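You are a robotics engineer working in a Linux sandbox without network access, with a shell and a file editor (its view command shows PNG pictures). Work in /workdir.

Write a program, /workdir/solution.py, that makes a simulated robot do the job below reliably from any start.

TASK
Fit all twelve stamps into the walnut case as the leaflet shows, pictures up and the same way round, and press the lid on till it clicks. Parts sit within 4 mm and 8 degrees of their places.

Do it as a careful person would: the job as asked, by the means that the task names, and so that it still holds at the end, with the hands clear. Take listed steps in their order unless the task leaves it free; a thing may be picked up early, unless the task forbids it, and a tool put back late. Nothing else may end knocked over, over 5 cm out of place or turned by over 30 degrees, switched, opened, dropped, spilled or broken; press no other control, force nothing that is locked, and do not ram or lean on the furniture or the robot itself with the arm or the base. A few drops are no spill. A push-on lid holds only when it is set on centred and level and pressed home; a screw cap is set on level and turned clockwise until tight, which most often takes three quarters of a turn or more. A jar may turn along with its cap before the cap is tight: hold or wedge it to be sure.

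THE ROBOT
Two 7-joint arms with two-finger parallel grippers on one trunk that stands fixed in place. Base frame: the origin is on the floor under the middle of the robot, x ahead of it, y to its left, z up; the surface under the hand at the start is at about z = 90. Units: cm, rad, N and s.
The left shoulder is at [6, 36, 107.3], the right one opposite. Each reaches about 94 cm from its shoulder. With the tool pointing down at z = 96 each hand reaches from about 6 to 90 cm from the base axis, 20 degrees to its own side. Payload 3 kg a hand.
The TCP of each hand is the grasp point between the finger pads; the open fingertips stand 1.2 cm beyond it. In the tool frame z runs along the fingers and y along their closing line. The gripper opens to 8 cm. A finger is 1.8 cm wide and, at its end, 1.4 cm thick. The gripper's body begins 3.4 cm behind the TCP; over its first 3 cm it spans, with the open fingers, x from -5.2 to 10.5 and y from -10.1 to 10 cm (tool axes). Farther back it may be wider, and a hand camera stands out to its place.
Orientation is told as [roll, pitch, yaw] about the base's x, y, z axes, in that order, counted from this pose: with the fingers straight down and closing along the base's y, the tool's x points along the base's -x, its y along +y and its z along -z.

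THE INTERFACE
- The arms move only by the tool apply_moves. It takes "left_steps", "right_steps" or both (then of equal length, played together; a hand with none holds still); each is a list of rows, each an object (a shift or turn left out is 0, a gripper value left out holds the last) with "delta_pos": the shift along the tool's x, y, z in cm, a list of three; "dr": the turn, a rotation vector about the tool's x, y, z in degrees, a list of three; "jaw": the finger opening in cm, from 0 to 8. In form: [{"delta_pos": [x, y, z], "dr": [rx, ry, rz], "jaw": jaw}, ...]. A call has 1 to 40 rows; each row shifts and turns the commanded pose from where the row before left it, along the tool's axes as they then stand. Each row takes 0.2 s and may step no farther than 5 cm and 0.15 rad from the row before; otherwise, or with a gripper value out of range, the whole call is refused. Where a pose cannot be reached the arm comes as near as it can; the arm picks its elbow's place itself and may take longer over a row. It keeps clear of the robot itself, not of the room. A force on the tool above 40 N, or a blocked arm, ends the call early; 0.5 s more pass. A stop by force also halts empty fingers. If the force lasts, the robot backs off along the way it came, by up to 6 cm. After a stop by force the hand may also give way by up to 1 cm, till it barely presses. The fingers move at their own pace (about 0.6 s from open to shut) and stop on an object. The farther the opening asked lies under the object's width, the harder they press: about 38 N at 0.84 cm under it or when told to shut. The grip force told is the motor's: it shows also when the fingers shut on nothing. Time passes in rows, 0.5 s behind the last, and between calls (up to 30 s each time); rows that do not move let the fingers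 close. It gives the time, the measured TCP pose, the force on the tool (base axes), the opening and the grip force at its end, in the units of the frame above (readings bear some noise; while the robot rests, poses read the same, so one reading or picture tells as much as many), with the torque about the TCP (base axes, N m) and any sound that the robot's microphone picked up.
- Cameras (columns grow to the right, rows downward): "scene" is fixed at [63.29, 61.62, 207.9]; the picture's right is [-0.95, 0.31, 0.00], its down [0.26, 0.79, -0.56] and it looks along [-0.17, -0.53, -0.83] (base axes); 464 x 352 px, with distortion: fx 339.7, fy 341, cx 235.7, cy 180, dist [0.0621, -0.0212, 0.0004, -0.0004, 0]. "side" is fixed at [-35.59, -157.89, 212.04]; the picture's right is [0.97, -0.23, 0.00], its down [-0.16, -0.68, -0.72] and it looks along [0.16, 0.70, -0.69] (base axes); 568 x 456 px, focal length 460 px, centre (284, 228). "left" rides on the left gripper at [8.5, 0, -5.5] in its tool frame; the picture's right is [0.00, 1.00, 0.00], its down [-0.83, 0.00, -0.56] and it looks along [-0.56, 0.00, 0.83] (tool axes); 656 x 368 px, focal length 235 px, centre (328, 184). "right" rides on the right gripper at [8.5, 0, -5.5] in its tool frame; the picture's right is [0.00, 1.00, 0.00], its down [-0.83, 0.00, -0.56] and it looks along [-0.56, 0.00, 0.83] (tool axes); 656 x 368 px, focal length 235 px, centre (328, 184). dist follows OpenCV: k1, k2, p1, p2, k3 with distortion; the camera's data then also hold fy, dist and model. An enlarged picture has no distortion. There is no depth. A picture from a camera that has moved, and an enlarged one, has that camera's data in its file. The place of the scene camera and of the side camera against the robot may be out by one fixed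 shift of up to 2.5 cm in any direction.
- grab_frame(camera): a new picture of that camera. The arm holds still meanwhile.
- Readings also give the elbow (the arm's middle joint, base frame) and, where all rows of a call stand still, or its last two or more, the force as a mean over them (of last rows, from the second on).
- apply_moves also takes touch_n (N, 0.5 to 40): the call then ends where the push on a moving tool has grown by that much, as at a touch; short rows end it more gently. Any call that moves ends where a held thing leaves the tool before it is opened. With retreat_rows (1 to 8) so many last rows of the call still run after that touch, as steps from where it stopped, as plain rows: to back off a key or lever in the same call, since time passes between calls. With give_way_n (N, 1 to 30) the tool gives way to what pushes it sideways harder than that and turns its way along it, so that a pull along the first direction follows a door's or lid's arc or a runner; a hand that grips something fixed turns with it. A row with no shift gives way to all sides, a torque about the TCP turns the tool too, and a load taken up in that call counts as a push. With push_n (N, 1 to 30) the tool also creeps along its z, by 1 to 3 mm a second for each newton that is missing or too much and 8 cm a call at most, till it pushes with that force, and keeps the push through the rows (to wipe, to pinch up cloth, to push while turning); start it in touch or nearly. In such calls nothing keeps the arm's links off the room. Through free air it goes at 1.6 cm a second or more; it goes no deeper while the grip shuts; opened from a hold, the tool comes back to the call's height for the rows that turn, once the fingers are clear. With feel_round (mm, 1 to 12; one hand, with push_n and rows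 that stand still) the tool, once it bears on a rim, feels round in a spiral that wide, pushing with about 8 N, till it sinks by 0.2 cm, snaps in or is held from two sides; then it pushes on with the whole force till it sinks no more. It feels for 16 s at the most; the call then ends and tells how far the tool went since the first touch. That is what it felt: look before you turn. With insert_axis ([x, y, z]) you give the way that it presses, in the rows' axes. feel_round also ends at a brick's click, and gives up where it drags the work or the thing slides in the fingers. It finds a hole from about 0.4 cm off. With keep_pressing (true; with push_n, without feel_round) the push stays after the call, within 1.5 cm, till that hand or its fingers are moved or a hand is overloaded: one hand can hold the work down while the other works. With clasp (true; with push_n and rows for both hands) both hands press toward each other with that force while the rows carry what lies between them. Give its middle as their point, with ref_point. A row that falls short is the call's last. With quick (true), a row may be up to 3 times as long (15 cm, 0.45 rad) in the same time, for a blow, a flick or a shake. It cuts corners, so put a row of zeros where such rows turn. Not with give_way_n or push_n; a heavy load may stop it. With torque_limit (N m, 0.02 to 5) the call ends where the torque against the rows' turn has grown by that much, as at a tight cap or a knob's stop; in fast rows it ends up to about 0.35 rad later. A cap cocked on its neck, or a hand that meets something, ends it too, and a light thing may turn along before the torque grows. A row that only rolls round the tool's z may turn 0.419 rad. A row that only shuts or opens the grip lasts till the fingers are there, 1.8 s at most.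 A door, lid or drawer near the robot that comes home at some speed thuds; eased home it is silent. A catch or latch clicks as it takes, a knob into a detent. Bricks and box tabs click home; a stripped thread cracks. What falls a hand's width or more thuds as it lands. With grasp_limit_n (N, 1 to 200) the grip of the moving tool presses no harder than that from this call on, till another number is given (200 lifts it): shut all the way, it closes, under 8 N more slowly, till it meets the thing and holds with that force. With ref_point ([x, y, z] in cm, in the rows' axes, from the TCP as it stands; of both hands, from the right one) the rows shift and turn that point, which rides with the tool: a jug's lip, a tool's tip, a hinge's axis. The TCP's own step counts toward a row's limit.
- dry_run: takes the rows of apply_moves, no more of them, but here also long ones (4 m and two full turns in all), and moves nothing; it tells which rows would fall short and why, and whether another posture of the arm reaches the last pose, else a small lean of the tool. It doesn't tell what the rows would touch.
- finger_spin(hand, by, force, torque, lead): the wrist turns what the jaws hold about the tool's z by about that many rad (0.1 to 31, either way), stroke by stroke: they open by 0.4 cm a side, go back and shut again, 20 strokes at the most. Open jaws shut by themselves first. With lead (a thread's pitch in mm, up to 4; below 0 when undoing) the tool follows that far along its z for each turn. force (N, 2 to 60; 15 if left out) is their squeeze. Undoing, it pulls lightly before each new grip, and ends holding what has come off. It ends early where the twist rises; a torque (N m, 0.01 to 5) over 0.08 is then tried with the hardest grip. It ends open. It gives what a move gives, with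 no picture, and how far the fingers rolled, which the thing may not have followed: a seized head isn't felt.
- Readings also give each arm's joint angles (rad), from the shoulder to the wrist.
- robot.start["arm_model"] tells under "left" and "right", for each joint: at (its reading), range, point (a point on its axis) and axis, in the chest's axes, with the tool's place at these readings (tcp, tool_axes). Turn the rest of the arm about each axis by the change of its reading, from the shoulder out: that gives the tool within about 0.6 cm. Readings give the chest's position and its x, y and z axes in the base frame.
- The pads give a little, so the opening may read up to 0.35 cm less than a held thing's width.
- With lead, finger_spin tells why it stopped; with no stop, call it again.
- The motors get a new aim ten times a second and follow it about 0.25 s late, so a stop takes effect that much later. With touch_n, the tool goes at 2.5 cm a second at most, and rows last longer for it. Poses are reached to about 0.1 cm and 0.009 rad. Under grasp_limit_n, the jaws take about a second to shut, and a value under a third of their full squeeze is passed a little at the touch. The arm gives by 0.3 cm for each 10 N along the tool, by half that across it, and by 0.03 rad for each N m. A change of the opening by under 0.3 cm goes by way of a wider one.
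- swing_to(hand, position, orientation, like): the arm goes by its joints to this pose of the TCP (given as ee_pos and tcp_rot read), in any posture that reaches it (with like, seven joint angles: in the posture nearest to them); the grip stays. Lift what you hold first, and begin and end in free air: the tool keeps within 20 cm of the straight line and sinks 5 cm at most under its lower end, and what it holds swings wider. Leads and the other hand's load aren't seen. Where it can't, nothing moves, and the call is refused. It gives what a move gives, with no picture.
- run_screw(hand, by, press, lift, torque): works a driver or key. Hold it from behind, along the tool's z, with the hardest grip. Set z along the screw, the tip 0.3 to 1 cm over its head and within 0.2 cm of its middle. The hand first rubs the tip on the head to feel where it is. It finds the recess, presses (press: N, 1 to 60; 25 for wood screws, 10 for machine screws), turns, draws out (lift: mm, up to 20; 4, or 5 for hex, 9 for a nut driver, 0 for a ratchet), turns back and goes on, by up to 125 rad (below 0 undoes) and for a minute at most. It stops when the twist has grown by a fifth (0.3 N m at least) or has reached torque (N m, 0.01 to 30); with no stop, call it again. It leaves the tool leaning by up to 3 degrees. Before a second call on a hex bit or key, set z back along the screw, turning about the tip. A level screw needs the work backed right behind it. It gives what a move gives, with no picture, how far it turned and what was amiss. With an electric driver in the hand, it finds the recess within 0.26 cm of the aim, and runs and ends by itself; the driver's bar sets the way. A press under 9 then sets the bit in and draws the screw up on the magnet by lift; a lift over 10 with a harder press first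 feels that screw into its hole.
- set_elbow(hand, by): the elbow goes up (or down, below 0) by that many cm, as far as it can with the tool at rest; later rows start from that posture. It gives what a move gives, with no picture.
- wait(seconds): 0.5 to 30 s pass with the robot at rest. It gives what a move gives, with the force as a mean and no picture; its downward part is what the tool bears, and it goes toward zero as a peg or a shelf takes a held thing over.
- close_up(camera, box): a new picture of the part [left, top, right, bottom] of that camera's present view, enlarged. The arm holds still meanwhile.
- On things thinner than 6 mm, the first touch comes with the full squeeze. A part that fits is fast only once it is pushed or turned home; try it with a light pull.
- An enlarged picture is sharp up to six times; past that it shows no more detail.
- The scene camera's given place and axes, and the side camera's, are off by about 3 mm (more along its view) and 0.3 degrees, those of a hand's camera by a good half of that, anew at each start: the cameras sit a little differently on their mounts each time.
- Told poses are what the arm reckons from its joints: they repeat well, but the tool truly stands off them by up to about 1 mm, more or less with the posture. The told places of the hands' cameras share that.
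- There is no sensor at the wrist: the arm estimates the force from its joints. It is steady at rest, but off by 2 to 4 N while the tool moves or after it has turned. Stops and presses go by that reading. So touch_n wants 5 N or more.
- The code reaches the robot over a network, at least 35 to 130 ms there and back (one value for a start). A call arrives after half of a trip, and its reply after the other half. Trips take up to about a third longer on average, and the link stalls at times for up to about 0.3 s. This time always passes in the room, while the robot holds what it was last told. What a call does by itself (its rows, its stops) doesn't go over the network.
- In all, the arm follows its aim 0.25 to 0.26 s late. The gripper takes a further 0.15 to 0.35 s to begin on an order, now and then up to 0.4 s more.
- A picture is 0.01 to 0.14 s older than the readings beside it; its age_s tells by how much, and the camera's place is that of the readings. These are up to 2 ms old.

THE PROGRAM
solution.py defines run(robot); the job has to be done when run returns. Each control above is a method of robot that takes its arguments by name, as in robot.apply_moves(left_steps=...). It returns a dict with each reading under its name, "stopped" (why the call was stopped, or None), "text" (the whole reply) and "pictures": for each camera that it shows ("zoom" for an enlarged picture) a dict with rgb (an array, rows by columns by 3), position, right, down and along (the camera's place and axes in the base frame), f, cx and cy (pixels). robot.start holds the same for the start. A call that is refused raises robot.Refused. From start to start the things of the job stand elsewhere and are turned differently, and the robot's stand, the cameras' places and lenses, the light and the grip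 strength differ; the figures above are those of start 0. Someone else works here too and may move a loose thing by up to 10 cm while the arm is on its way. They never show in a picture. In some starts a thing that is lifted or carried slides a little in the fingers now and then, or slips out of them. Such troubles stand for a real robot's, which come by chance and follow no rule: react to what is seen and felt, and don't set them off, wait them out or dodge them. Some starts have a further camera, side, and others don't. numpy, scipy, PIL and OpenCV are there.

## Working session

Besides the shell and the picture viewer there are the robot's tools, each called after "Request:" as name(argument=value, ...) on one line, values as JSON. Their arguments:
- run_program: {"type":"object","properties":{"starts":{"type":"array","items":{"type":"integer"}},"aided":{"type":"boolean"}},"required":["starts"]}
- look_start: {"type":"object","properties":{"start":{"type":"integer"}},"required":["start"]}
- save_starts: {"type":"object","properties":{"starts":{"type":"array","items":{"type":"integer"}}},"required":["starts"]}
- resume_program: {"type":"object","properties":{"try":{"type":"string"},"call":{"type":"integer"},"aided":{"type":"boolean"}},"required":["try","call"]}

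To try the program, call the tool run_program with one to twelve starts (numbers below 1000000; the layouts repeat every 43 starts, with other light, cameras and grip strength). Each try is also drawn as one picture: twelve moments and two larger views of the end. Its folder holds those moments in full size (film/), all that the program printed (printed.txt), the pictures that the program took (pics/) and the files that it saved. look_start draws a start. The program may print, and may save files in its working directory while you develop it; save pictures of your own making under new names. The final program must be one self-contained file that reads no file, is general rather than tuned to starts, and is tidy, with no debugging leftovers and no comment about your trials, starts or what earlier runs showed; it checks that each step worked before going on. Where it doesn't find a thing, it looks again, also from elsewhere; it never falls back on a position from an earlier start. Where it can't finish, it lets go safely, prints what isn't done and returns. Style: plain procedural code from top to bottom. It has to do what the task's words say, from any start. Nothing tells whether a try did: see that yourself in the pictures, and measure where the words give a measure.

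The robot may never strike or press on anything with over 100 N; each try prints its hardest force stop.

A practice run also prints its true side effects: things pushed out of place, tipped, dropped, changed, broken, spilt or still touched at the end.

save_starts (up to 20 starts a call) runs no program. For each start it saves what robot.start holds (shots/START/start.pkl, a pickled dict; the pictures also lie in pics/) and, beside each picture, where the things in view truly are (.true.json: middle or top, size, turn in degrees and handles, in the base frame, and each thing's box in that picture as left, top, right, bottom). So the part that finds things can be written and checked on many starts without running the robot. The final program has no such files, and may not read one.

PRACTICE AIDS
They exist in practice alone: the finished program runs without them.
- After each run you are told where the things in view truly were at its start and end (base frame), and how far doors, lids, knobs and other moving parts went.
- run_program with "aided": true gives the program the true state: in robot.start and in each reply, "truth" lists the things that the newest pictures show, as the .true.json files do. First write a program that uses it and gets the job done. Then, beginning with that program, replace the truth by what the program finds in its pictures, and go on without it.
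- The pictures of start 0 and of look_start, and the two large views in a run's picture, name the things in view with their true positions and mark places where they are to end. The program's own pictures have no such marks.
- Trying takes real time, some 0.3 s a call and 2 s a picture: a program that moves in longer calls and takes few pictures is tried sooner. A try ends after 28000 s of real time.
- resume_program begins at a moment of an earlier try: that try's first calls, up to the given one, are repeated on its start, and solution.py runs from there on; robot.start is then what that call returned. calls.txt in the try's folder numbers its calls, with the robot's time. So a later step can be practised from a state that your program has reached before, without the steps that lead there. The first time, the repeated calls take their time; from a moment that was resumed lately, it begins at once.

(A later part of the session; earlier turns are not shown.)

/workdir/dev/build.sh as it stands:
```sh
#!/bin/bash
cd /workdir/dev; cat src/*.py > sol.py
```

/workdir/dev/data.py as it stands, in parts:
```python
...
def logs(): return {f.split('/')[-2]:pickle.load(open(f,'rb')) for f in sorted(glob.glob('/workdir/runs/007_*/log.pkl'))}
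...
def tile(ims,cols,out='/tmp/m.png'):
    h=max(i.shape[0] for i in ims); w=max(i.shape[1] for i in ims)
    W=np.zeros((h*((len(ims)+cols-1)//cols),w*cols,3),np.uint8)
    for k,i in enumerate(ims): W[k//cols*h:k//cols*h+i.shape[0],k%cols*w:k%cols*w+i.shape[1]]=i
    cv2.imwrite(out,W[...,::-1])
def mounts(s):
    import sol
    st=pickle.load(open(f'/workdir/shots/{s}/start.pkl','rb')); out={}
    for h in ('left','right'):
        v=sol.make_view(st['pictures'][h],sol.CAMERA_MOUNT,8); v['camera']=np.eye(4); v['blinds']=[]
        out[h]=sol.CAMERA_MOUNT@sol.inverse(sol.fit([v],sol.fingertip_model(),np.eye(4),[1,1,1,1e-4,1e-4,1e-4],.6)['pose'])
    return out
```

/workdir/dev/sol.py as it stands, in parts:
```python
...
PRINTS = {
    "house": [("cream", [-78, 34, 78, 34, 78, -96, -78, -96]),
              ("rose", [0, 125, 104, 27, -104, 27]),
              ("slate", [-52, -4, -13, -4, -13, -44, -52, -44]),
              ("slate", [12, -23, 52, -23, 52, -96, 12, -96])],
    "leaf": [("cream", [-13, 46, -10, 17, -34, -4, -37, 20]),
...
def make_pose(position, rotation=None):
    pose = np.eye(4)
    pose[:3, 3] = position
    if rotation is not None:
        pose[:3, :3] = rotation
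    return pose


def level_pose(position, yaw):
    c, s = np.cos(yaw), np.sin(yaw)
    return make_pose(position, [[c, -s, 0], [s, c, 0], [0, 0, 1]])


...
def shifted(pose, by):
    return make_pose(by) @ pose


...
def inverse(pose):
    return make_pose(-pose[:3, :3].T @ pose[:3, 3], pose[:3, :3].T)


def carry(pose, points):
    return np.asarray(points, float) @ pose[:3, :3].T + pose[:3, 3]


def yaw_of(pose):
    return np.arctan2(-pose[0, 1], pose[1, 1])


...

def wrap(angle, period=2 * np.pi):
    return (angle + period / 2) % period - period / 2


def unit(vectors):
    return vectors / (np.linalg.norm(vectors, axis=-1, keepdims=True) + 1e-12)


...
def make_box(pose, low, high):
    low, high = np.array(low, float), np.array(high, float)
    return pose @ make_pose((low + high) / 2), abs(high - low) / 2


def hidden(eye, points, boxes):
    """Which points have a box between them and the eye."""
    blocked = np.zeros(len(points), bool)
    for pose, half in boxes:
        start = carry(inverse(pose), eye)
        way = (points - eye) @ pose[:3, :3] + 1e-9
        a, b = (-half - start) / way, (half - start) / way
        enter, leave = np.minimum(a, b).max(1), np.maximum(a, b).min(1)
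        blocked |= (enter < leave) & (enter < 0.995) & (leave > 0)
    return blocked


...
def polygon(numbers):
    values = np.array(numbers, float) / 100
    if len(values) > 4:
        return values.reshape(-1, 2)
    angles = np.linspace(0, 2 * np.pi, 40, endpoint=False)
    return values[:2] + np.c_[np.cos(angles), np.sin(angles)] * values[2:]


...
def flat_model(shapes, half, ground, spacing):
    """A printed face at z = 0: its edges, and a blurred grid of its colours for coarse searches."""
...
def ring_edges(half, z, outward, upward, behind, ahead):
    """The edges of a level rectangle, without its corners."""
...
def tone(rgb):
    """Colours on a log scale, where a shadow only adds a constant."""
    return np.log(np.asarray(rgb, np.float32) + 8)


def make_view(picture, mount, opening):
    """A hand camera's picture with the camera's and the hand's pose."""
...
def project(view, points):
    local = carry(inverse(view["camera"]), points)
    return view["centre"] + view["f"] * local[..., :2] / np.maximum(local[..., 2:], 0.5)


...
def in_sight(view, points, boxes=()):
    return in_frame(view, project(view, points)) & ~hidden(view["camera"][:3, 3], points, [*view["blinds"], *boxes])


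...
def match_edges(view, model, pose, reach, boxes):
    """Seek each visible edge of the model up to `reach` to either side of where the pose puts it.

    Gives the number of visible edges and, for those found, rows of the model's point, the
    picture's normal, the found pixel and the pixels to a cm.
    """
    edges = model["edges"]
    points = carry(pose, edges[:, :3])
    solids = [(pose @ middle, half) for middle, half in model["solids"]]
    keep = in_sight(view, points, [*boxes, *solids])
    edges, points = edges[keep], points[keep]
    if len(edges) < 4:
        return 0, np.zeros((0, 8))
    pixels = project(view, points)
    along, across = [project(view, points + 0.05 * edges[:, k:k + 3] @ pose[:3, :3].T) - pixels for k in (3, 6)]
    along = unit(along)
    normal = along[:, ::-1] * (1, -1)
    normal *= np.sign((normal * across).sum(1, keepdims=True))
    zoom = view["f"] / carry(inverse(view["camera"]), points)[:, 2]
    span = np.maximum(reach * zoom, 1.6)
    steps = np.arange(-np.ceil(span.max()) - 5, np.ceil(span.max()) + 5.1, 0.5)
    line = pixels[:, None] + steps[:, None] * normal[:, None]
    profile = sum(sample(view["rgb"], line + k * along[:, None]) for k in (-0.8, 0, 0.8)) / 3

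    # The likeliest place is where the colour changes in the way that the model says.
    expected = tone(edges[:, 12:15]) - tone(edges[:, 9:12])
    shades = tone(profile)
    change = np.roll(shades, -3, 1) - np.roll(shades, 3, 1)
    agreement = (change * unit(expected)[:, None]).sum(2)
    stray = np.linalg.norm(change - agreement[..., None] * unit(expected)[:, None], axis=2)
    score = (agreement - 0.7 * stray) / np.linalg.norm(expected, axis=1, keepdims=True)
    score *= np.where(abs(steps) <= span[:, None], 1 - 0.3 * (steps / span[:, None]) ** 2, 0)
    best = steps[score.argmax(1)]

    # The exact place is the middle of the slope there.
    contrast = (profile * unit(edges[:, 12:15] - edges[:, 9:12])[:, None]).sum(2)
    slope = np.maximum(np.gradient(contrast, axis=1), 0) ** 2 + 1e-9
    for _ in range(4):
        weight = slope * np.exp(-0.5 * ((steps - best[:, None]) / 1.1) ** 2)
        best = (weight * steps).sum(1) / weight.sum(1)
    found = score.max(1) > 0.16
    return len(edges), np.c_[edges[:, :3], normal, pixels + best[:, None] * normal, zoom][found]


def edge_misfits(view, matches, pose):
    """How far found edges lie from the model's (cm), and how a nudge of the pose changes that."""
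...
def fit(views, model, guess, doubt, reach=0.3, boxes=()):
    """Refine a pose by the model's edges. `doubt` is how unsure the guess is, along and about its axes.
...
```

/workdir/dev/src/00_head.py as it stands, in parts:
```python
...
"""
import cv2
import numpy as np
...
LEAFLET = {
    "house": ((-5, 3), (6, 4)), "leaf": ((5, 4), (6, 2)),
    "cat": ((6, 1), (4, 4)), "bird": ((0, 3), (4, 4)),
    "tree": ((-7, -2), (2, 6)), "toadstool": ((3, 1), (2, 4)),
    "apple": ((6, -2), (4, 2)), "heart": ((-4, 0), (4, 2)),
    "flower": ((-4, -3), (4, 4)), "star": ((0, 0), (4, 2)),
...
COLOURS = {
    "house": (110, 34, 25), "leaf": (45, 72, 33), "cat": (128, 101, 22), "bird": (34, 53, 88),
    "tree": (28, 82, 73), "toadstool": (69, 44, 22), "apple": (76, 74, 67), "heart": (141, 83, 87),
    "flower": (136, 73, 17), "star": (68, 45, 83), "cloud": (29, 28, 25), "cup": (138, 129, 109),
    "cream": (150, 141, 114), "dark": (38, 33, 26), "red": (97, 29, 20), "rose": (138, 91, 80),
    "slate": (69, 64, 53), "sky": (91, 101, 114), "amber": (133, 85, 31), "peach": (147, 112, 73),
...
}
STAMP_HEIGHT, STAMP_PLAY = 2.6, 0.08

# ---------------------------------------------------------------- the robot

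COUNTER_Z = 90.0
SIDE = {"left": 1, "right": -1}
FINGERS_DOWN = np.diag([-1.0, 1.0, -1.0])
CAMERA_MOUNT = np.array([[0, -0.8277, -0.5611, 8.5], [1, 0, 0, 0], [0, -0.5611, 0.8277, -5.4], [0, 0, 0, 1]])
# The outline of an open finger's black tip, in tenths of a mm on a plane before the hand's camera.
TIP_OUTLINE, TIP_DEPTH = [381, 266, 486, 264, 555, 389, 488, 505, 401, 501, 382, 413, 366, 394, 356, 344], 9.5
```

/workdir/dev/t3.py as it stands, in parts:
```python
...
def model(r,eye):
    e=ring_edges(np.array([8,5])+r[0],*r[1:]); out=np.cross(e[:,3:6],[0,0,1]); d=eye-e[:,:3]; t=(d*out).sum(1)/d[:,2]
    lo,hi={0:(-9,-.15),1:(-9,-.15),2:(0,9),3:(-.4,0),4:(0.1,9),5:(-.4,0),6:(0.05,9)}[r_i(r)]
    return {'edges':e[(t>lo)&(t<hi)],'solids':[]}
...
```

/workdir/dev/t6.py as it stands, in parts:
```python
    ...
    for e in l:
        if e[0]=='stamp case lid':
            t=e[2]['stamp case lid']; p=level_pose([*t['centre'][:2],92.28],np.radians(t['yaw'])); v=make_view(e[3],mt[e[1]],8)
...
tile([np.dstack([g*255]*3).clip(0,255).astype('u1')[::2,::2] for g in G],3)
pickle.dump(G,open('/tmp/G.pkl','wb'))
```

View /tmp/m.png

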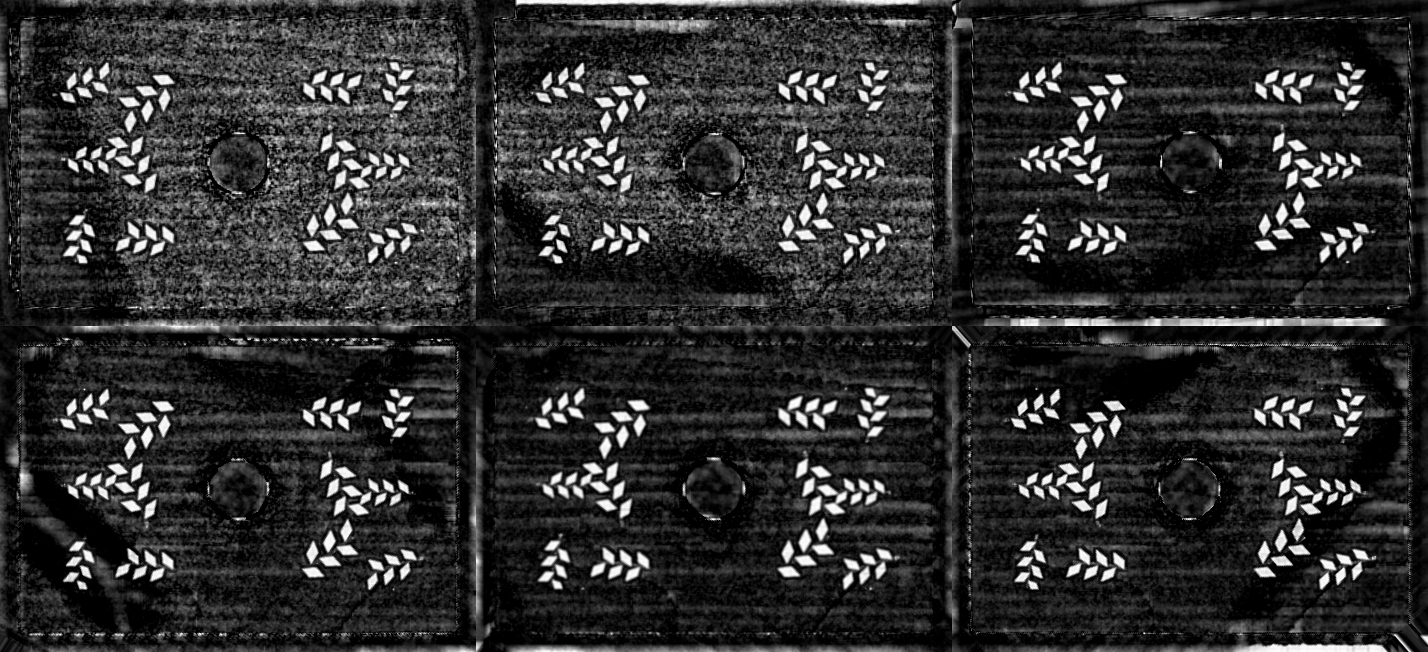

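```bash
cd /workdir/dev; cat > t7.py <<'E'
from data import *
from sol import *
import sol
from scipy.optimize import minimize
G=pickle.load(open('/tmp/G.pkl','rb')); g=G[4].astype('f')
s=np.array(cv2.phaseCorrelate(g[60:-60,60:-60].copy(),g[::-1,::-1][60:-60,60:-60].copy())[0]); print(s)
g=cv2.warpAffine(g,np.float32([[1,0,s[0]/2],[0,1,s[1]/2]]),g.shape[::-1]); g=(g+g[::-1,::-1])/2
ends=[((141,199),(214,145)),((266,246),(331,163)),((306,367),(241,289)),((152,333),(229,311)),((160,443),(170,522)),((342,471),(252,491))]
D=[polygon(n)@[1,1j] for _,n in PRINTS['leaf']]; a0=D[5].mean(); b0=D[1].mean()
def shapes(S,both=True):
    out=[]
    for x,y,u,v in S:
        for sg in (1,-1)[:1+both]:
            for d in D:
                z=sg*(d*(u+1j*v)+x+1j*y); out.append(('gold',np.c_[z.real,z.imag]))
    return out
S=[]
for a,b in ends:
    a=(a[0]-482)/50-1j*(a[1]-329)/50; b=(b[0]-482)/50-1j*(b[1]-329)/50
    m=(b-a)/(b0-a0); o=a-a0*m; S.append([o.real,o.imag,m.real,m.imag])
S=np.array(S); half=np.array([8.8,5.8])
L=logs(); V=[]
for k,l in L.items():
    mt=mounts(int(k[9:]))
    for e in l:
        if e[0]=='stamp case lid':
            t=e[2]['stamp case lid']; V.append([make_view(e[3],mt[e[1]],8),level_pose([*t['centre'][:2],92.28],np.radians(t['yaw']))])
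for it in range(3):
    M=flat_model(shapes(S),half,'walnut',.25); R=[fit([v],M,p,[.5,.5,.3,.001,.001,.1],.3) for v,p in V]
    print([(round(r['match'],2),(r['pose'][:3,3]-p[:3,3]).round(2),round(np.degrees(wrap(yaw_of(r['pose'])-yaw_of(p))),2)) for r,(v,p) in zip(R,V)])
    for i in range(6):
        m=flat_model(shapes(S[i:i+1]),half,'walnut',.06); A=[];B=[]
        for r,(v,p) in zip(R,V):
            n,mm=match_edges(v,m,r['pose'],.1,[]); mis,pull=edge_misfits(v,mm,r['pose'])
            sg=np.where(mm[:,0]<0,1,-1); z=((mm[:,0]+1j*mm[:,1])*sg-(S[i,0]+1j*S[i,1]))/(S[i,2]+1j*S[i,3])
            A.append(sg[:,None]*np.c_[pull[:,0],pull[:,1],pull[:,0]*z.real+pull[:,1]*z.imag,-pull[:,0]*z.imag+pull[:,1]*z.real]);B.append(mis)
        A=np.vstack(A);B=np.concatenate(B); d=np.linalg.lstsq(A,B)[0]; S[i]+=d
        if it==2: print(i,d,(B-A@d).std())
ring={'edges':ring_edges(half-.03,0,1,0,'walnut','counter'),'solids':[]}
for r,(v,p) in zip(R,V):
    n,mm=match_edges(v,ring,r['pose'],.1,[]); mis,pull=edge_misfits(v,mm,r['pose']); out=[]
    for ax,sg in ((0,1),(0,-1),(1,1),(1,-1)):
        q=sg*mm[:,ax]>half[ax]-.1
        c=np.linalg.lstsq(np.c_[np.ones(q.sum()),pull[q,5]],mis[q])[0]; out+=[c[0]-.03,np.degrees(c[1])]
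    print(np.array(out))
print((S*100).round().astype(int).tolist(), np.degrees(np.arctan2(S[:,3],S[:,2])),np.hypot(S[:,2],S[:,3]), len(M['edges']))
E
python3 t7.py
```

```text
[-0.2   1.18]
[(np.float64(0.85), array([-0.06,  0.05,  0.06]), np.float64(-0.03)), (np.float64(0.86), array([ 0.04, -0.19,  0.03]), np.float64(0.13)), (np.float64(0.86), array([-0.18,  0.17, -0.  ]), np.float64(0.02)), (np.float64(0.86), array([ 0.02, -0.14,  0.03]), np.float64(0.23)), (np.float64(0.85), array([-0.12,  0.07,  0.06]), np.float64(0.22)), (np.float64(0.86), array([-0.09, -0.26,  0.09]), np.float64(-0.14))]
[(np.float64(0.86), array([-0.07,  0.05,  0.06]), np.float64(-0.04)), (np.float64(0.86), array([ 0.04, -0.19,  0.04]), np.float64(0.12)), (np.float64(0.86), array([-0.18,  0.17,  0.01]), np.float64(0.02)), (np.float64(0.86), array([ 0.02, -0.14,  0.04]), np.float64(0.23)), (np.float64(0.86), array([-0.12,  0.07,  0.07]), np.float64(0.21)), (np.float64(0.86), array([-0.09, -0.26,  0.09]), np.float64(-0.15))]
[(np.float64(0.86), array([-0.07,  0.05,  0.07]), np.float64(-0.04)), (np.float64(0.86), array([ 0.04, -0.19,  0.04]), np.float64(0.11)), (np.float64(0.86), array([-0.18,  0.17,  0.01]), np.float64(0.01)), (np.float64(0.86), array([ 0.02, -0.14,  0.05]), np.float64(0.22)), (np.float64(0.85), array([-0.12,  0.07,  0.08]), np.float64(0.2)), (np.float64(0.86), array([-0.09, -0.26,  0.1 ]), np.float64(-0.16))]
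0 [ 0.001 -0.001 -0.001  0.   ] 0.009063513781108276
1 [ 0.004  0.002 -0.001 -0.004] 0.08699158749064569
2 [ 0.001 -0.    -0.    -0.   ] 0.009272816338506741
3 [ 0.001 -0.     0.001 -0.001] 0.015311070865473406
4 [ 0.002 -0.     0.001  0.   ] 0.0208029368553854
5 [ 0.001  0.001  0.    -0.   ] 0.009080269629136273
[-0.046  0.03  -0.03   0.    -0.022 -0.098 -0.028  0.006]
[-0.046 -0.035 -0.055 -0.088 -0.034 -0.087 -0.027 -0.057]
[-0.048 -0.031 -0.05  -0.114 -0.03  -0.044 -0.03  -0.149]
[-0.044 -0.088 -0.049 -0.153  0.022  0.461 -0.031 -0.077]
[-0.051 -0.029 -0.05  -0.215 -0.038 -0.045 -0.071 -0.21 ]
[-0.039 -0.01  -0.061 -0.057 -0.033 -0.044 -0.03  -0.063]
[[-630, 297, 148, 3], [-383, 224, 166, 53], [-395, -24, -12, 170], [-607, 6, 124, -41], [-637, -284, -60, -121], [-344, -298, -139, 60]] [   1.211   17.77    94.106  -18.376 -116.325  156.705] [1.479 1.746 1.706 1.309 1.347 1.518] 494
```

```bash
cd /workdir/dev; sed -i 's/((266,246),(331,163))/((331,163),(266,246))/; s/\[.5,.5,.3,.001,.001,.1\]/[.5,.5,.0001,.001,.001,.1]/; s/range(3):/range(5):/; s/if it==2/if it==4/; s/^    print(\[(round/    if it==4: print([(round/' t7.py; python3 t7.py
```

```text
[-0.2   1.18]
[(np.float64(0.99), array([-0.07,  0.05, -0.  ]), np.float64(-0.06)), (np.float64(0.99), array([ 0.04, -0.19,  0.  ]), np.float64(0.1)), (np.float64(0.99), array([-0.18,  0.17, -0.  ]), np.float64(-0.01)), (np.float64(0.99), array([ 0.02, -0.14,  0.  ]), np.float64(0.2)), (np.float64(0.99), array([-0.12,  0.07,  0.  ]), np.float64(0.19)), (np.float64(1.0), array([-0.09, -0.26, -0.  ]), np.float64(-0.17))]
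0 [-0. -0.  0.  0.] 0.010886314584577816
1 [-0. -0.  0. -0.] 0.009202071615816345
2 [-0.  0. -0. -0.] 0.010085814991963328
3 [-0. -0.  0.  0.] 0.01657659943787504
4 [ 0. -0.  0. -0.] 0.021810294425339407
5 [ 0. -0. -0. -0.] 0.010089754058339636
[-0.022 -0.013 -0.03   0.    -0.004 -0.085 -0.014  0.009]
[-0.029 -0.012 -0.038 -0.066 -0.025 -0.114 -0.018 -0.056]
[-0.043 -0.005 -0.045 -0.083 -0.026 -0.017 -0.03  -0.142]
[-0.026 -0.063 -0.033 -0.107  0.033  0.476 -0.02  -0.058]
[-0.022 -0.018 -0.022 -0.153 -0.019 -0.035 -0.047 -0.146]
[ 0.001  0.007 -0.022 -0.058 -0.007 -0.028 -0.011  0.026]
[[-632, 298, 148, 3], [-346, 276, -170, -51], [-396, -24, -12, 171], [-608, 6, 125, -41], [-638, -284, -60, -121], [-345, -299, -140, 60]] [   1.229 -163.255   94.143  -18.305 -116.313  156.734] [1.483 1.774 1.71  1.313 1.351 1.521] 498
```

```bash
cd /workdir/dev; python3 -c "
from data import *
L=logs(); ims=[]
for k in list(L)[:3]:
    for e in L[k]:
        if e[0] in ('walnut stamp case','walnut stamp case oblique','stamp case lid oblique'): ims.append(e[3]['rgb'][:,40:-40])
tile(ims,3)
"
```

```text
(no output)
```

View /tmp/m.png

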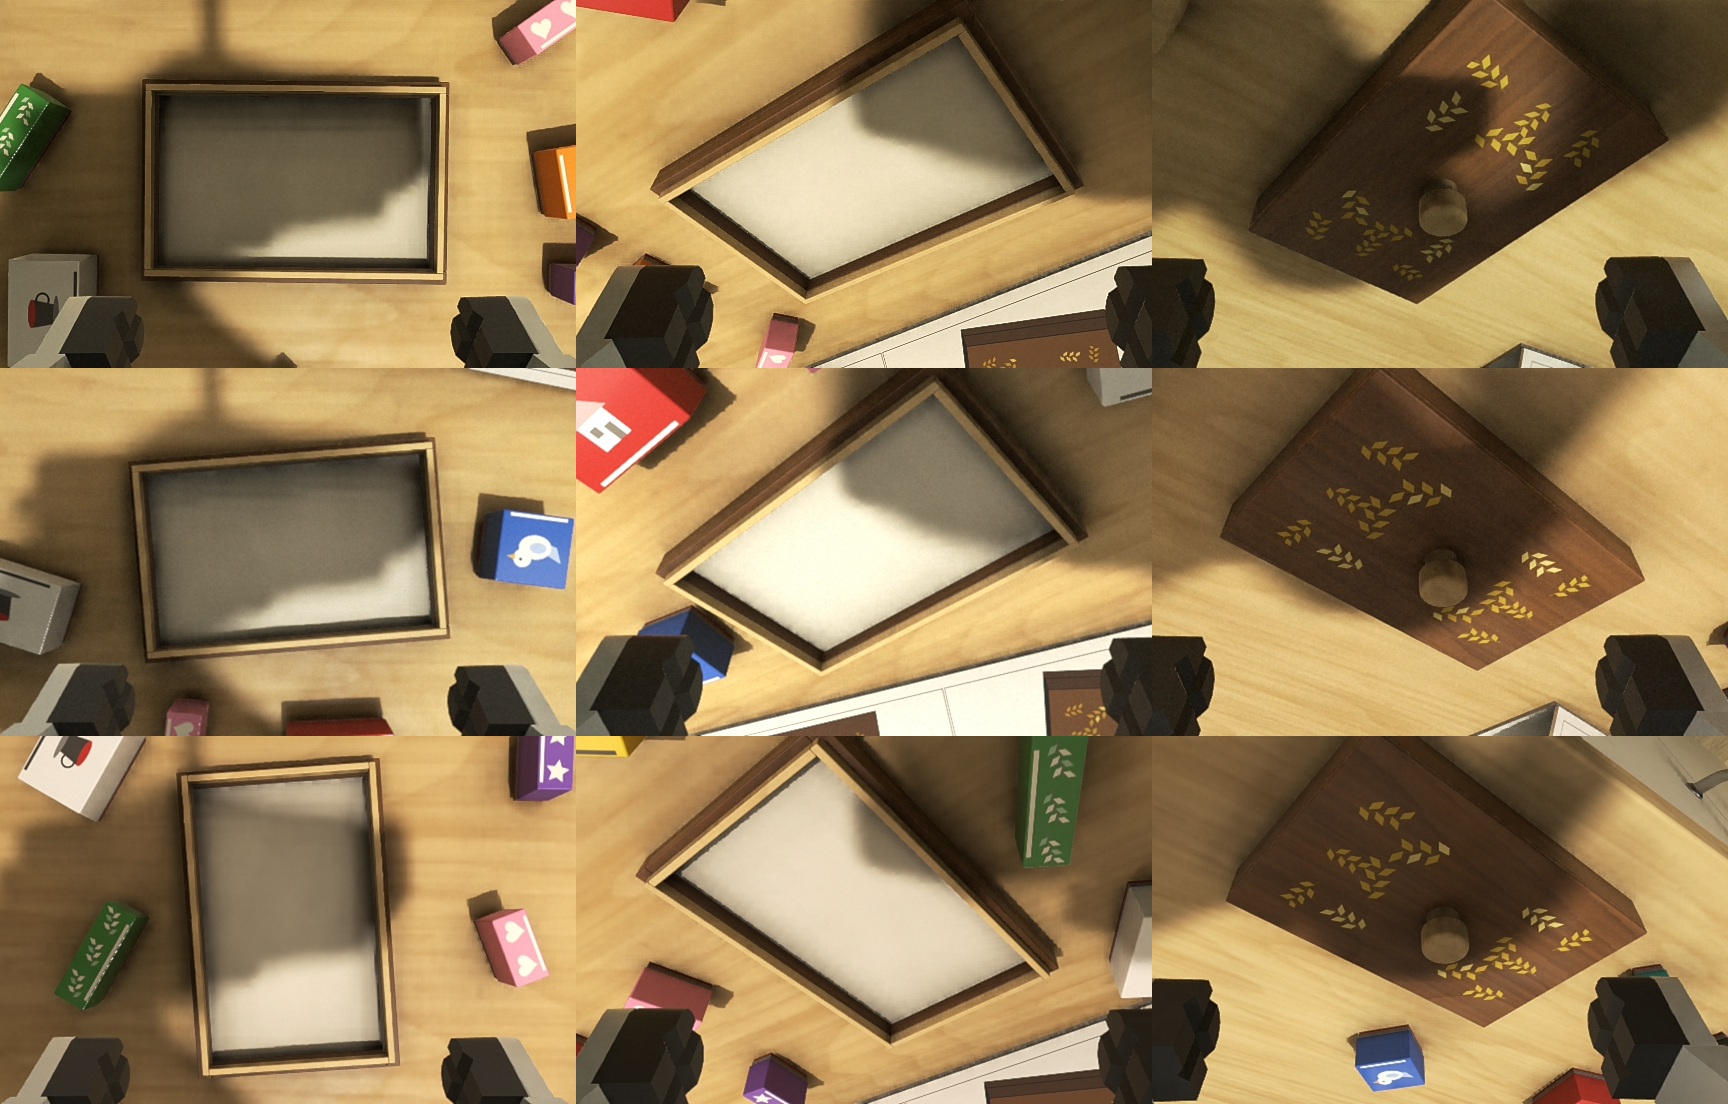

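```bash
cd /workdir; ls runs/007_start0/pics | head -12; ls runs/007_start0/pics | wc -l; head -8 runs/007_start0/calls.txt | cut -c1-200; df -h . | tail -1; python3 -c "
import pickle,cv2,glob,numpy as np
l=pickle.load(open('runs/007_start0/log.pkl','rb'))
fs=sorted(glob.glob('runs/007_start0/pics/*zoom*.png'))
print(len(l),len(fs),fs[:2]); print(abs(cv2.imread(fs[0])[...,::-1].astype(int)-l[0][3]['rgb']).max())
"; grep -h -i -m6 "dry\|reach" runs/00[345]*/printed.txt | cut -c1-400; cat runs/006_start0/printed.txt | cut -c1-220 | head -30
```

```text
000_left.json
000_left.png
000_right.json
000_right.png
000_scene.json
000_scene.png
000_side.json
000_side.png
005_zoom.json
005_zoom.png
007_zoom.json
007_zoom.png
80
1 4.8 s apply_moves
2 9.8 s apply_moves
3 11.8 s apply_moves
4 11.8 s close_up
5 13.2 s apply_moves
6 13.3 s close_up
7 14.2 s apply_moves
8 14.3 s close_up
/dev/vda        252G  2.1G   80G   3% /
36 34 ['runs/007_start0/pics/005_zoom.png', 'runs/007_start0/pics/007_zoom.png']
0
mv right [ 64.4 -18.9  98. ] 179 34 err [-0.07 -0.07  0.04] [-0.1  -0.2  -0.07] None F [0.2, 1.7, -1.3] w 8.0 0.2 t 5.7 [0.058, 0.168, 0.162, 2.278, -0.944, 0.192, -2.026]
```

```bash
cd /workdir/dev; python3 - <<'E'
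import re
h=open('src/00_head.py').read()
h=h.replace('''STAMP_HEIGHT, STAMP_PLAY = 2.6, 0.08
''','''STAMP_HEIGHT, STAMP_PLAY = 2.6, 0.08

CASE_HALF, INSIDE_HALF = np.array([8.8, 5.8]), np.array([8.04, 5.04])
FLOOR_HEIGHT, SHOULDER_HEIGHT, RIM_HEIGHT = 0.5, 1.3, 2.0
# The edges that run round the case: how far out from the inside, how high, the way across
# (outward, upward), the two colours, and the outward slopes of view that show the edge.
CASE_RINGS = [(-0.01, 0.52, (1, 1), "felt", "walnut", (-9, -0.15)),
              (0.02, 1.30, (0, 1), "walnut", "maple", (-9, -0.45)),
              (0.36, 1.87, (1, 1), "maple", "walnut", (-0.45, 0.0)),
              (0.36, 1.31, (1, -1), "maple", "walnut", (0.3, 9)),
              (0.78, 1.24, (1, 1), "walnut", "counter", (-0.45, 0.0))]
LID_HEIGHT, KNOB_HEIGHT, KNOB_RADIUS = 2.3, 2.0, 1.1
# The lid's gold sprigs are the leaf's print: each one's place and its size and turn, as complex numbers.
LID_SPRIGS = [(-6.32 + 2.98j, 1.48 + 0.03j), (-3.46 + 2.76j, -1.70 - 0.51j), (-3.96 - 0.24j, -0.12 + 1.71j),
              (-6.08 + 0.06j, 1.25 - 0.41j), (-6.38 - 2.84j, -0.60 - 1.21j), (-3.45 - 2.99j, -1.40 + 0.60j)]
LEAFLET_HALF_WIDTH, LEAFLET_LENGTH, LEAFLET_SLOPE = 21.0, 33.0, 0.94
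''')
open('src/00_head.py','w').write(h)
v=open('src/30_vision.py').read()
v=v.replace('''    points = carry(pose, edges[:, :3])
    solids = [(pose @ middle, half) for middle, half in model["solids"]]
    keep = in_sight(view, points, [*boxes, *solids])
''','''    points = carry(pose, edges[:, 0])
    to_eye = carry(inverse(pose), view["camera"][:3, 3]) - edges[:, :1]
    keep = ((edges[:, 3:5] * to_eye).sum(2) > 0).all(1)
    keep &= in_sight(view, points, [*boxes, *carry_boxes(pose, model["solids"])])
''').replace('edges[:, k:k + 3] @ pose[:3, :3].T) - pixels for k in (3, 6)]','edges[:, k] @ pose[:3, :3].T) - pixels for k in (1, 2)]')
v=v.replace('edges[:, 12:15]','edges[:, 6]').replace('edges[:, 9:12]','edges[:, 5]').replace('np.c_[edges[:, :3], normal','np.c_[edges[:, 0], normal')
open('src/30_vision.py','w').write(v)
g=open('src/10_geom.py').read()
g=g.replace('''def hidden(''','''def carry_boxes(pose, boxes):
    return [(pose @ middle, half) for middle, half in boxes]


def hidden(''')
open('src/10_geom.py','w').write(g)
E
cat > src/20_models.py <<'E'


# ---------------------------------------------------------------- models of the things
# A model has colour edges and the solid boxes that may hide them. Each edge is seven triples:
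# a point, the directions along and across the edge, two directions from both of which it
# shows, and the colours behind and ahead of it.

def polygon(numbers):
    values = np.array(numbers, float) / 100
    if len(values) > 4:
        return values.reshape(-1, 2)
    angles = np.linspace(0, 2 * np.pi, 40, endpoint=False)
    return values[:2] + np.c_[np.cos(angles), np.sin(angles)] * values[2:]


def rectangle(half):
    return np.array([[1, 1], [-1, 1], [-1, -1], [1, -1]]) * np.asarray(half, float)


def walk(corners, z, spacing):
    """Evenly spaced points round a level polygon, its direction and its right-hand normal at each."""
    corners = np.c_[corners, np.full(len(corners), z)]
    legs = np.roll(corners, -1, 0) - corners
    ends = np.r_[0, np.cumsum(np.linalg.norm(legs, axis=1))]
    marks = np.arange(spacing / 2, ends[-1], spacing)
    leg = np.searchsorted(ends, marks) - 1
    along = unit(legs)[leg]
    return corners[leg] + along * (marks - ends[leg])[:, None], along, np.cross(along, UP)


def stack_edges(*parts):
    return np.stack(np.broadcast_arrays(*parts), 1).astype(float)


def paint(shapes, half, ground):
    """A face's picture, with 100 pixels to the cm."""
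    size = np.round(200 * half).astype(int) + 1
    face = np.full((size[1], size[0], 3), COLOURS[ground], np.uint8)
    for colour, corners in shapes:
        cv2.fillPoly(face, [np.round((corners + half) * 100).astype(np.int32)], COLOURS[colour])
    return face


def printed_edges(shapes, half, ground, spacing):
    face, edges = paint(shapes, half, ground), []
    for _, corners in shapes:
        points, along, across = walk(corners, 0, spacing)
        sides = [face[tuple(np.round(((points + d * across)[:, :2] + half) * 100).astype(int).T[::-1])]
                 for d in (-0.025, 0.025)]
        clear = np.linalg.norm(tone(sides[0]) - tone(sides[1]), axis=1) > 0.45
        edges.append(stack_edges(points, along, across, UP, UP, *sides)[clear])
    return np.vstack(edges)


def stamp_half(name):
    return (np.array(LEAFLET[name][1]) - STAMP_PLAY) / 2


def stamp_model(name):
    """A stamp, with the origin in the middle of its top."""
    half = stamp_half(name)
    count = max(LEAFLET[name][1]) // 2 if min(half) < 1 else 1
    stride = 2 * half / count * (half == half.max())
    bar = rectangle((0.8 * half[0], 0.09)) + (0, 0.2 - half[1])
    shapes = [("dark" if name in ("cat", "cup") else "cream", bar)]
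    for k in np.arange(count) - (count - 1) / 2:
        shapes += [(colour, polygon(numbers) + k * stride) for colour, numbers in PRINTS[name]]
    return {"edges": printed_edges(shapes, half, name, 0.09), "solids": [],
            "face": paint(shapes, half - 0.08, name), "face_z": 0, "rest_z": STAMP_HEIGHT, "period": 2 * np.pi}


def lid_model():
    """The lid, with the origin in the middle of its top, under the knob."""
    leaves = [polygon(numbers) @ (1, 1j) for _, numbers in PRINTS["leaf"]]
    leaves = [side * (place + leaf * turn) for place, turn in LID_SPRIGS for side in (1, -1) for leaf in leaves]
    shapes = [("gold", np.c_[leaf.real, leaf.imag]) for leaf in leaves]
    return {"edges": printed_edges(shapes, CASE_HALF, "walnut", 0.2), "solids": shape_of("lid")[1:],
            "face": paint([("walnut", rectangle(CASE_HALF)), *shapes], CASE_HALF + 0.6, "counter"),
            "face_z": 0, "rest_z": LID_HEIGHT, "period": np.pi}


def case_model():
    """The empty case, with the origin in the middle of its underside."""
    edges = []
    for beyond, z, (outward, upward), behind, ahead, (least, most) in CASE_RINGS:
        points, along, out = walk(rectangle(INSIDE_HALF + beyond), z, 0.3)
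        ring = stack_edges(points, along, out * outward + UP * upward, out - least * UP, most * UP - out,
                           COLOURS[behind], COLOURS[ahead])
        edges.append(ring[(abs(points[:, :2]) < INSIDE_HALF - 0.5).any(1)])
    shapes = [("walnut", rectangle(CASE_HALF)), ("felt", rectangle(INSIDE_HALF - 0.15))]
    return {"edges": np.vstack(edges), "solids": [(middle, half - 0.39) for middle, half in shape_of("case")[1:]],
            "face": paint(shapes, CASE_HALF + 1.2, "counter"), "face_z": 1.1, "rest_z": 0, "period": np.pi}


def fingertip_model():
    """Both open fingertips, in the camera's frame."""
    edges = []
    for side in (1, -1):
        points, along, across = walk(polygon(TIP_OUTLINE) * (side, 1), TIP_DEPTH, 0.08)
        edges.append(stack_edges(points, along, side * across, -UP, -UP, COLOURS["rubber"], (100, 88, 66)))
    return {"edges": np.vstack(edges), "solids": []}


def shape_of(name):
    """The boxes that a thing fills, in its own frame."""
    if name == "lid":
        parts = [((*-CASE_HALF, -LID_HEIGHT), (*CASE_HALF, 0)),
                 ((-KNOB_RADIUS, -KNOB_RADIUS, 0), (KNOB_RADIUS, KNOB_RADIUS, KNOB_HEIGHT))]
    elif name == "case":
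        (x, y), (inner_x, inner_y) = CASE_HALF, INSIDE_HALF
        parts = [((-x, -y, 0), (x, y, FLOOR_HEIGHT))]
        parts += [((side * inner_x, -y, 0), (side * x, y, RIM_HEIGHT)) for side in (1, -1)]
        parts += [((-x, side * inner_y, 0), (x, side * y, RIM_HEIGHT)) for side in (1, -1)]
    else:
        parts = [((*-stamp_half(name), -STAMP_HEIGHT), (*stamp_half(name), 0))]
    return [make_box(np.eye(4), low, high) for low, high in parts]


def finger_boxes(hand_pose, opening, margin=0.0):
    boxes = []
    for side in (-1, 1):
        for x, inner, outer, top, tip in ((0.92, 0.0, 1.45, -0.9, 1.25), (1.1, 0.6, 2.7, -4.6, -0.7)):
            boxes.append(make_box(hand_pose, (-x - margin, side * (opening / 2 + inner - margin), top),
                                  (x + margin, side * (opening / 2 + outer + margin), tip + margin)))
    return boxes
E
sed -i 's/^SIDE = /UP = np.array([0.0, 0.0, 1.0])\nSIDE = /' src/00_head.py
cat > src/40_motion.py <<'E'

# ---------------------------------------------------------------- moving the hands

def hand_pose(position, yaw, lean, roll=0.0):
    """A lean over 0 raises the hand's camera and points the fingers toward the camera's side."""
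    return make_pose(position, Rotation.from_euler("xyz", [roll, lean, yaw]).as_matrix() @ FINGERS_DOWN)


def hand_angles(hand, pose):
    """A hand's yaw, lean and roll, with the yaw counted within the turn of its wrist."""
    roll, lean, yaw = Rotation.from_matrix(pose[:3, :3] @ FINGERS_DOWN).as_euler("xyz")
    middle = easy_yaw(hand, pose)
    return np.array([middle + wrap(yaw - middle), lean, roll])


def easy_yaw(hand, pose):
    """The yaw at which the last joint stands in the middle of its range."""
    out = pose[:3, 3] - HAND_LENGTH * pose[:3, 2] - SHOULDER * (1, SIDE[hand], 1)
    return np.arctan2(out[1], out[0]) - SIDE[hand] * np.pi / 4


def way_between(hand, start, goal, step):
    a, b = [np.r_[pose[:3, 3], hand_angles(hand, pose)] for pose in (start, goal)]
    count = int(max(np.linalg.norm((b - a)[:3]) / step, np.linalg.norm((b - a)[3:]) / 0.135)) + 1
    return [hand_pose(row[:3], *row[3:]) for row in np.linspace(a, b, count + 1)[1:]]


def told_pose(job, hand):
    roll, lean, yaw = job.reading[hand + "_tcp_rot"]
    return hand_pose(job.reading[hand + "_ee_pos"], yaw, lean, roll)


def move(job, hand, goals, step=4.0, jaw=None, **options):
    """Take a hand through some poses. Tells whether it got there without a stop."""
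    poses = [job.aim[hand]]
    for goal in goals:
        poses += way_between(hand, poses[-1], goal, step)
    rows = []
    for before, after in zip(poses, poses[1:] + poses[-1:]):
        change = inverse(before) @ after
        rows.append({"delta_pos": change[:3, 3].tolist(),
                     "dr": Rotation.from_matrix(change[:3, :3]).as_rotvec(degrees=True).tolist()})
    if jaw is not None:
        rows[0]["jaw"] = float(jaw)
    job.aim[hand] = poses[-1]
    for first in range(0, len(rows), 40):
        job.reading = job.robot.apply_moves(**{hand + "_steps": rows[first:first + 40]}, **options)
        if job.reading["stopped"]:
            break
    miss = inverse(job.aim[hand]) @ told_pose(job, hand)
    if job.reading["stopped"] or np.linalg.norm(miss[:3, 3]) > 0.6 or turn_of(miss) > 0.06:
        job.aim[hand] = told_pose(job, hand)
        return False
    return True


def take_view(job, hand, points=None):
    """A picture from a hand's camera, enlarged on some points if they are given."""
    if points is None:
        picture = job.robot.grab_frame(camera=hand)["pictures"][hand]
    else:
        lens = job.robot.start["pictures"][hand]
        whole = {"camera": told_pose(job, hand) @ job.mount[hand], "f": lens["f"], "centre": (lens["cx"], lens["cy"])}
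        pixels, size = project(whole, points), np.array(lens["rgb"].shape[1::-1])
        low = np.clip(pixels.min(0), 0, size - 60)
        high = np.clip(pixels.max(0), low + 60, size)
        picture = job.robot.close_up(camera=hand, box=[int(v) for v in (*low, *high)])["pictures"]["zoom"]
    return make_view(picture, job.mount[hand], job.reading[hand + "_grip_width"])


def measure_mount(picture):
    """Where a hand's camera sits on its mount, from where it sees the open fingertips."""
    view = dict(make_view(picture, CAMERA_MOUNT, 8), camera=np.eye(4), blinds=[])
    found = fit([view], fingertip_model(), np.eye(4), [1, 1, 1, 1e-4, 1e-4, 1e-4], 0.6)
    return CAMERA_MOUNT @ inverse(found["pose"]) if found["match"] > 0.5 else CAMERA_MOUNT


def looking_down(eye, yaw):
    """The hand's pose that has its camera look straight down from a place."""
    pose = hand_pose((0, 0, 0), yaw, 0.595)
    return shifted(pose, eye - carry(pose, CAMERA_MOUNT[:3, 3]))
E
python3 - <<'E'
h=open('src/00_head.py').read()
h=h.replace('FINGERS_DOWN =','SHOULDER, HAND_LENGTH = np.array([6, 36, 107.3]), 20.7\nFINGERS_DOWN =').replace('import cv2','from types import SimpleNamespace\n\nimport cv2')
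open('src/00_head.py','w').write(h)
g=open('src/10_geom.py').read()
g=g.replace('def wrap(','def turn_of(pose):\n    return Rotation.from_matrix(pose[:3, :3]).magnitude()\n\n\ndef wrap(')
open('src/10_geom.py','w').write(g)
E
cat > rec.py <<'E'


# ---- development only
import pickle as _pickle, traceback as _tb
np.set_printoptions(precision=2,suppress=True,linewidth=200)
class _Rec:
    def __init__(s,r): s._r=r; s.start=r.start; s.Refused=r.Refused; s.log=[('start',{},r.start)]; s.truth={t['name']:t for t in r.start.get('truth',[])}
    def __getattr__(s,n):
        f=getattr(s._r,n)
        def g(**k):
            r=f(**k); s.log.append((n,k,r))
            for t in r.get('truth',[]): s.truth[t['name']]=t
            return r
        return g
_run=run
def run(robot):
    r=_Rec(robot)
    try: _run(r)
    finally: _pickle.dump(r.log,open('log.pkl','wb'))
E
cat > e1.py <<'E'

def run(robot):
    job=SimpleNamespace(robot=robot,reading=robot.start)
    job.aim={h:told_pose(job,h) for h in SIDE}; job.mount={h:measure_mount(robot.start['pictures'][h]) for h in SIDE}
    for h,s in SIDE.items():
        print(move(job,h,[hand_pose((52,45*s,118),-s*2.6,.35)]))
    for h,ys in (('left',(8,30)),('right',(-14,-36,-58))):
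        s=SIDE[h]
        for y in ys:
            print(move(job,h,[looking_down((72,y,127),np.pi)]),job.reading[h+'_joint angles']); take_view(job,h)
        for y in ys[::-1]:
            print(move(job,h,[looking_down((62,y+10,127),np.pi)]),job.reading[h+'_joint angles']); take_view(job,h)
        move(job,h,[hand_pose((52,45*s,118),-s*2.6,.35)])
E
./build.sh; cat sol.py e1.py rec.py > ../solution.py; python3 -c "
import sol
for m in (sol.case_model(),sol.lid_model(),sol.stamp_model('leaf'),sol.fingertip_model()): print(m['edges'].shape)
import data; print(data.mounts(0)['left'])"
```

```text
(803, 7, 3)
(632, 7, 3)
(331, 7, 3)
(180, 7, 3)
[[-0.    -0.828 -0.561  8.396]
 [ 1.     0.    -0.    -0.174]
 [ 0.    -0.561  0.828 -5.535]
 [ 0.     0.     0.     1.   ]]
```

```bash
cd /workdir; cat >> dev/data.py <<'E'
def truth0(s):
    import json
    T={}
    for f in glob.glob(f'/workdir/shots/{s%43}/pics/*.true.json'):
        for t in json.load(open(f))['things']: T[t['name']]=t
    return T
def short(n): return 'lid' if 'lid' in n else 'case' if 'case' in n else n.split()[0] if n.endswith('stamp') else n
def tpose(t):
    import sol
    n=short(t['name']); z={'lid':t['foot_top_z'][0]+2.3,'case':t['foot_top_z'][0]}.get(n,t['foot_top_z'][1])
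    return sol.level_pose([*t['centre'][:2],z],np.radians(t['yaw']))
E
cd dev; python3 -c "
from data import *
names=set()
for s in range(31):
    T=truth0(s); names|=set(T)
    P=np.array([t['centre'] for n,t in T.items() if n.endswith('stamp')])
    print(s,len(P),P.min(0)[:2],P.max(0)[:2],'case',T['walnut stamp case']['centre'][:2],T['walnut stamp case']['yaw'],'lid',T['stamp case lid']['centre'][:2])
print(names)"
```

```text
0 12 [ 61.2 -22.3] [88.8 31.7] case [76.0, 2.2] -91.0 lid [78.0, -45.2]
1 12 [ 58.4 -29. ] [95.7 42.5] case [76.0, 8.7] -77.0 lid [82.5, -36.6]
2 12 [ 59.6 -24.3] [83.5 24.1] case [74.1, -2.7] -92.0 lid [68.2, -42.0]
3 12 [ 59.2 -22.9] [86.  36.2] case [76.5, 3.8] -99.0 lid [93.8, -29.5]
4 12 [ 60.4 -32.9] [92.4 23.6] case [77.0, -5.8] -81.0 lid [67.2, -47.8]
5 12 [ 57.6 -31.3] [86.3 31.1] case [75.6, 1.4] -88.0 lid [72.7, -45.4]
6 12 [ 57.  -23.1] [93.5 44.7] case [75.3, 15.5] -87.0 lid [75.3, -25.7]
7 12 [ 60.4 -19.3] [89.4 41.6] case [79.9, 11.4] -91.0 lid [94.3, -28.0]
8 12 [ 60.2 -34.1] [83.4 22.9] case [75.9, -2.4] -91.0 lid [71.4, -50.4]
9 12 [ 61.2 -49.3] [93.2 24.8] case [76.9, -7.4] -79.0 lid [84.2, -47.8]
10 12 [ 59.1 -15.9] [80.8 38.8] case [75.6, 10.1] -85.0 lid [74.4, -32.3]
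11 12 [ 59.6 -34.2] [85.  29.5] case [75.7, 5.6] -176.0 lid [64.7, -40.8]
12 12 [ 57.5 -22.1] [90.7 36.2] case [75.5, 5.0] 80.0 lid [72.6, -38.2]
13 12 [ 59.5 -44.2] [81.9 29.3] case [66.5, 1.1] -9.0 lid [87.8, -36.4]
14 12 [ 59.6 -27. ] [92.2 41. ] case [76.7, 11.3] -93.0 lid [84.2, -30.2]
15 12 [ 58.3 -41.7] [92.4 32.9] case [77.4, 6.3] -107.0 lid [69.5, -30.5]
16 12 [ 58.6 -34.9] [90.9 27.3] case [75.4, 5.0] -89.0 lid [67.4, -35.6]
17 12 [ 60.2 -29.2] [86.3 27. ] case [76.8, -5.0] -85.0 lid [86.7, -41.6]
18 12 [ 59.3 -14.6] [88.8 38.6] case [76.1, 11.0] 95.0 lid [74.8, -37.1]
19 12 [ 58. -37.] [94.7 26.9] case [69.8, -6.9] 67.0 lid [65.4, -49.5]
20 12 [ 60.5 -35.9] [88.3 24.3] case [75.4, -3.0] -90.0 lid [69.5, -42.1]
21 12 [ 61.1 -32.4] [91.6 23.4] case [75.9, -2.1] -80.0 lid [74.9, -53.5]
22 12 [ 58.9 -35.9] [92.2 25.9] case [78.6, -16.3] 97.0 lid [71.3, -38.5]
23 12 [ 59.7 -37.9] [80.8 23.6] case [78.7, -2.2] -97.0 lid [64.4, -52.7]
24 12 [ 58.9 -28.3] [82.9 19.9] case [79.0, -4.0] -88.0 lid [86.5, -44.0]
25 12 [ 59.4 -30.3] [84.  24.9] case [78.3, -3.6] -90.0 lid [76.8, -49.6]
26 12 [ 62.  -44.8] [92.7  8.1] case [75.0, -20.1] -72.0 lid [70.2, -56.6]
27 12 [ 60.8 -32.8] [87.  26.3] case [74.3, -6.8] -74.0 lid [72.2, -48.9]
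28 12 [ 54.2 -67.2] [83.3 11.8] case [71.8, -19.9] -90.0 lid [63.3, -51.5]
29 12 [ 59.8 -19.1] [95.7 34.2] case [75.5, 3.5] -90.0 lid [69.4, -40.2]
30 12 [ 57.9 -29.6] [84.7 32.6] case [68.6, 9.1] 6.0 lid [68.4, -40.5]
{'star stamp', 'apple stamp', 'house stamp', 'cat stamp', 'toadstool stamp', 'flower stamp', 'heart stamp', 'cloud stamp', 'leaflet', 'leaf stamp', 'tree stamp', 'pen barrel', 'walnut stamp case', 'cup stamp', 'trim ring', 'bird stamp', 'stamp case lid'}
```

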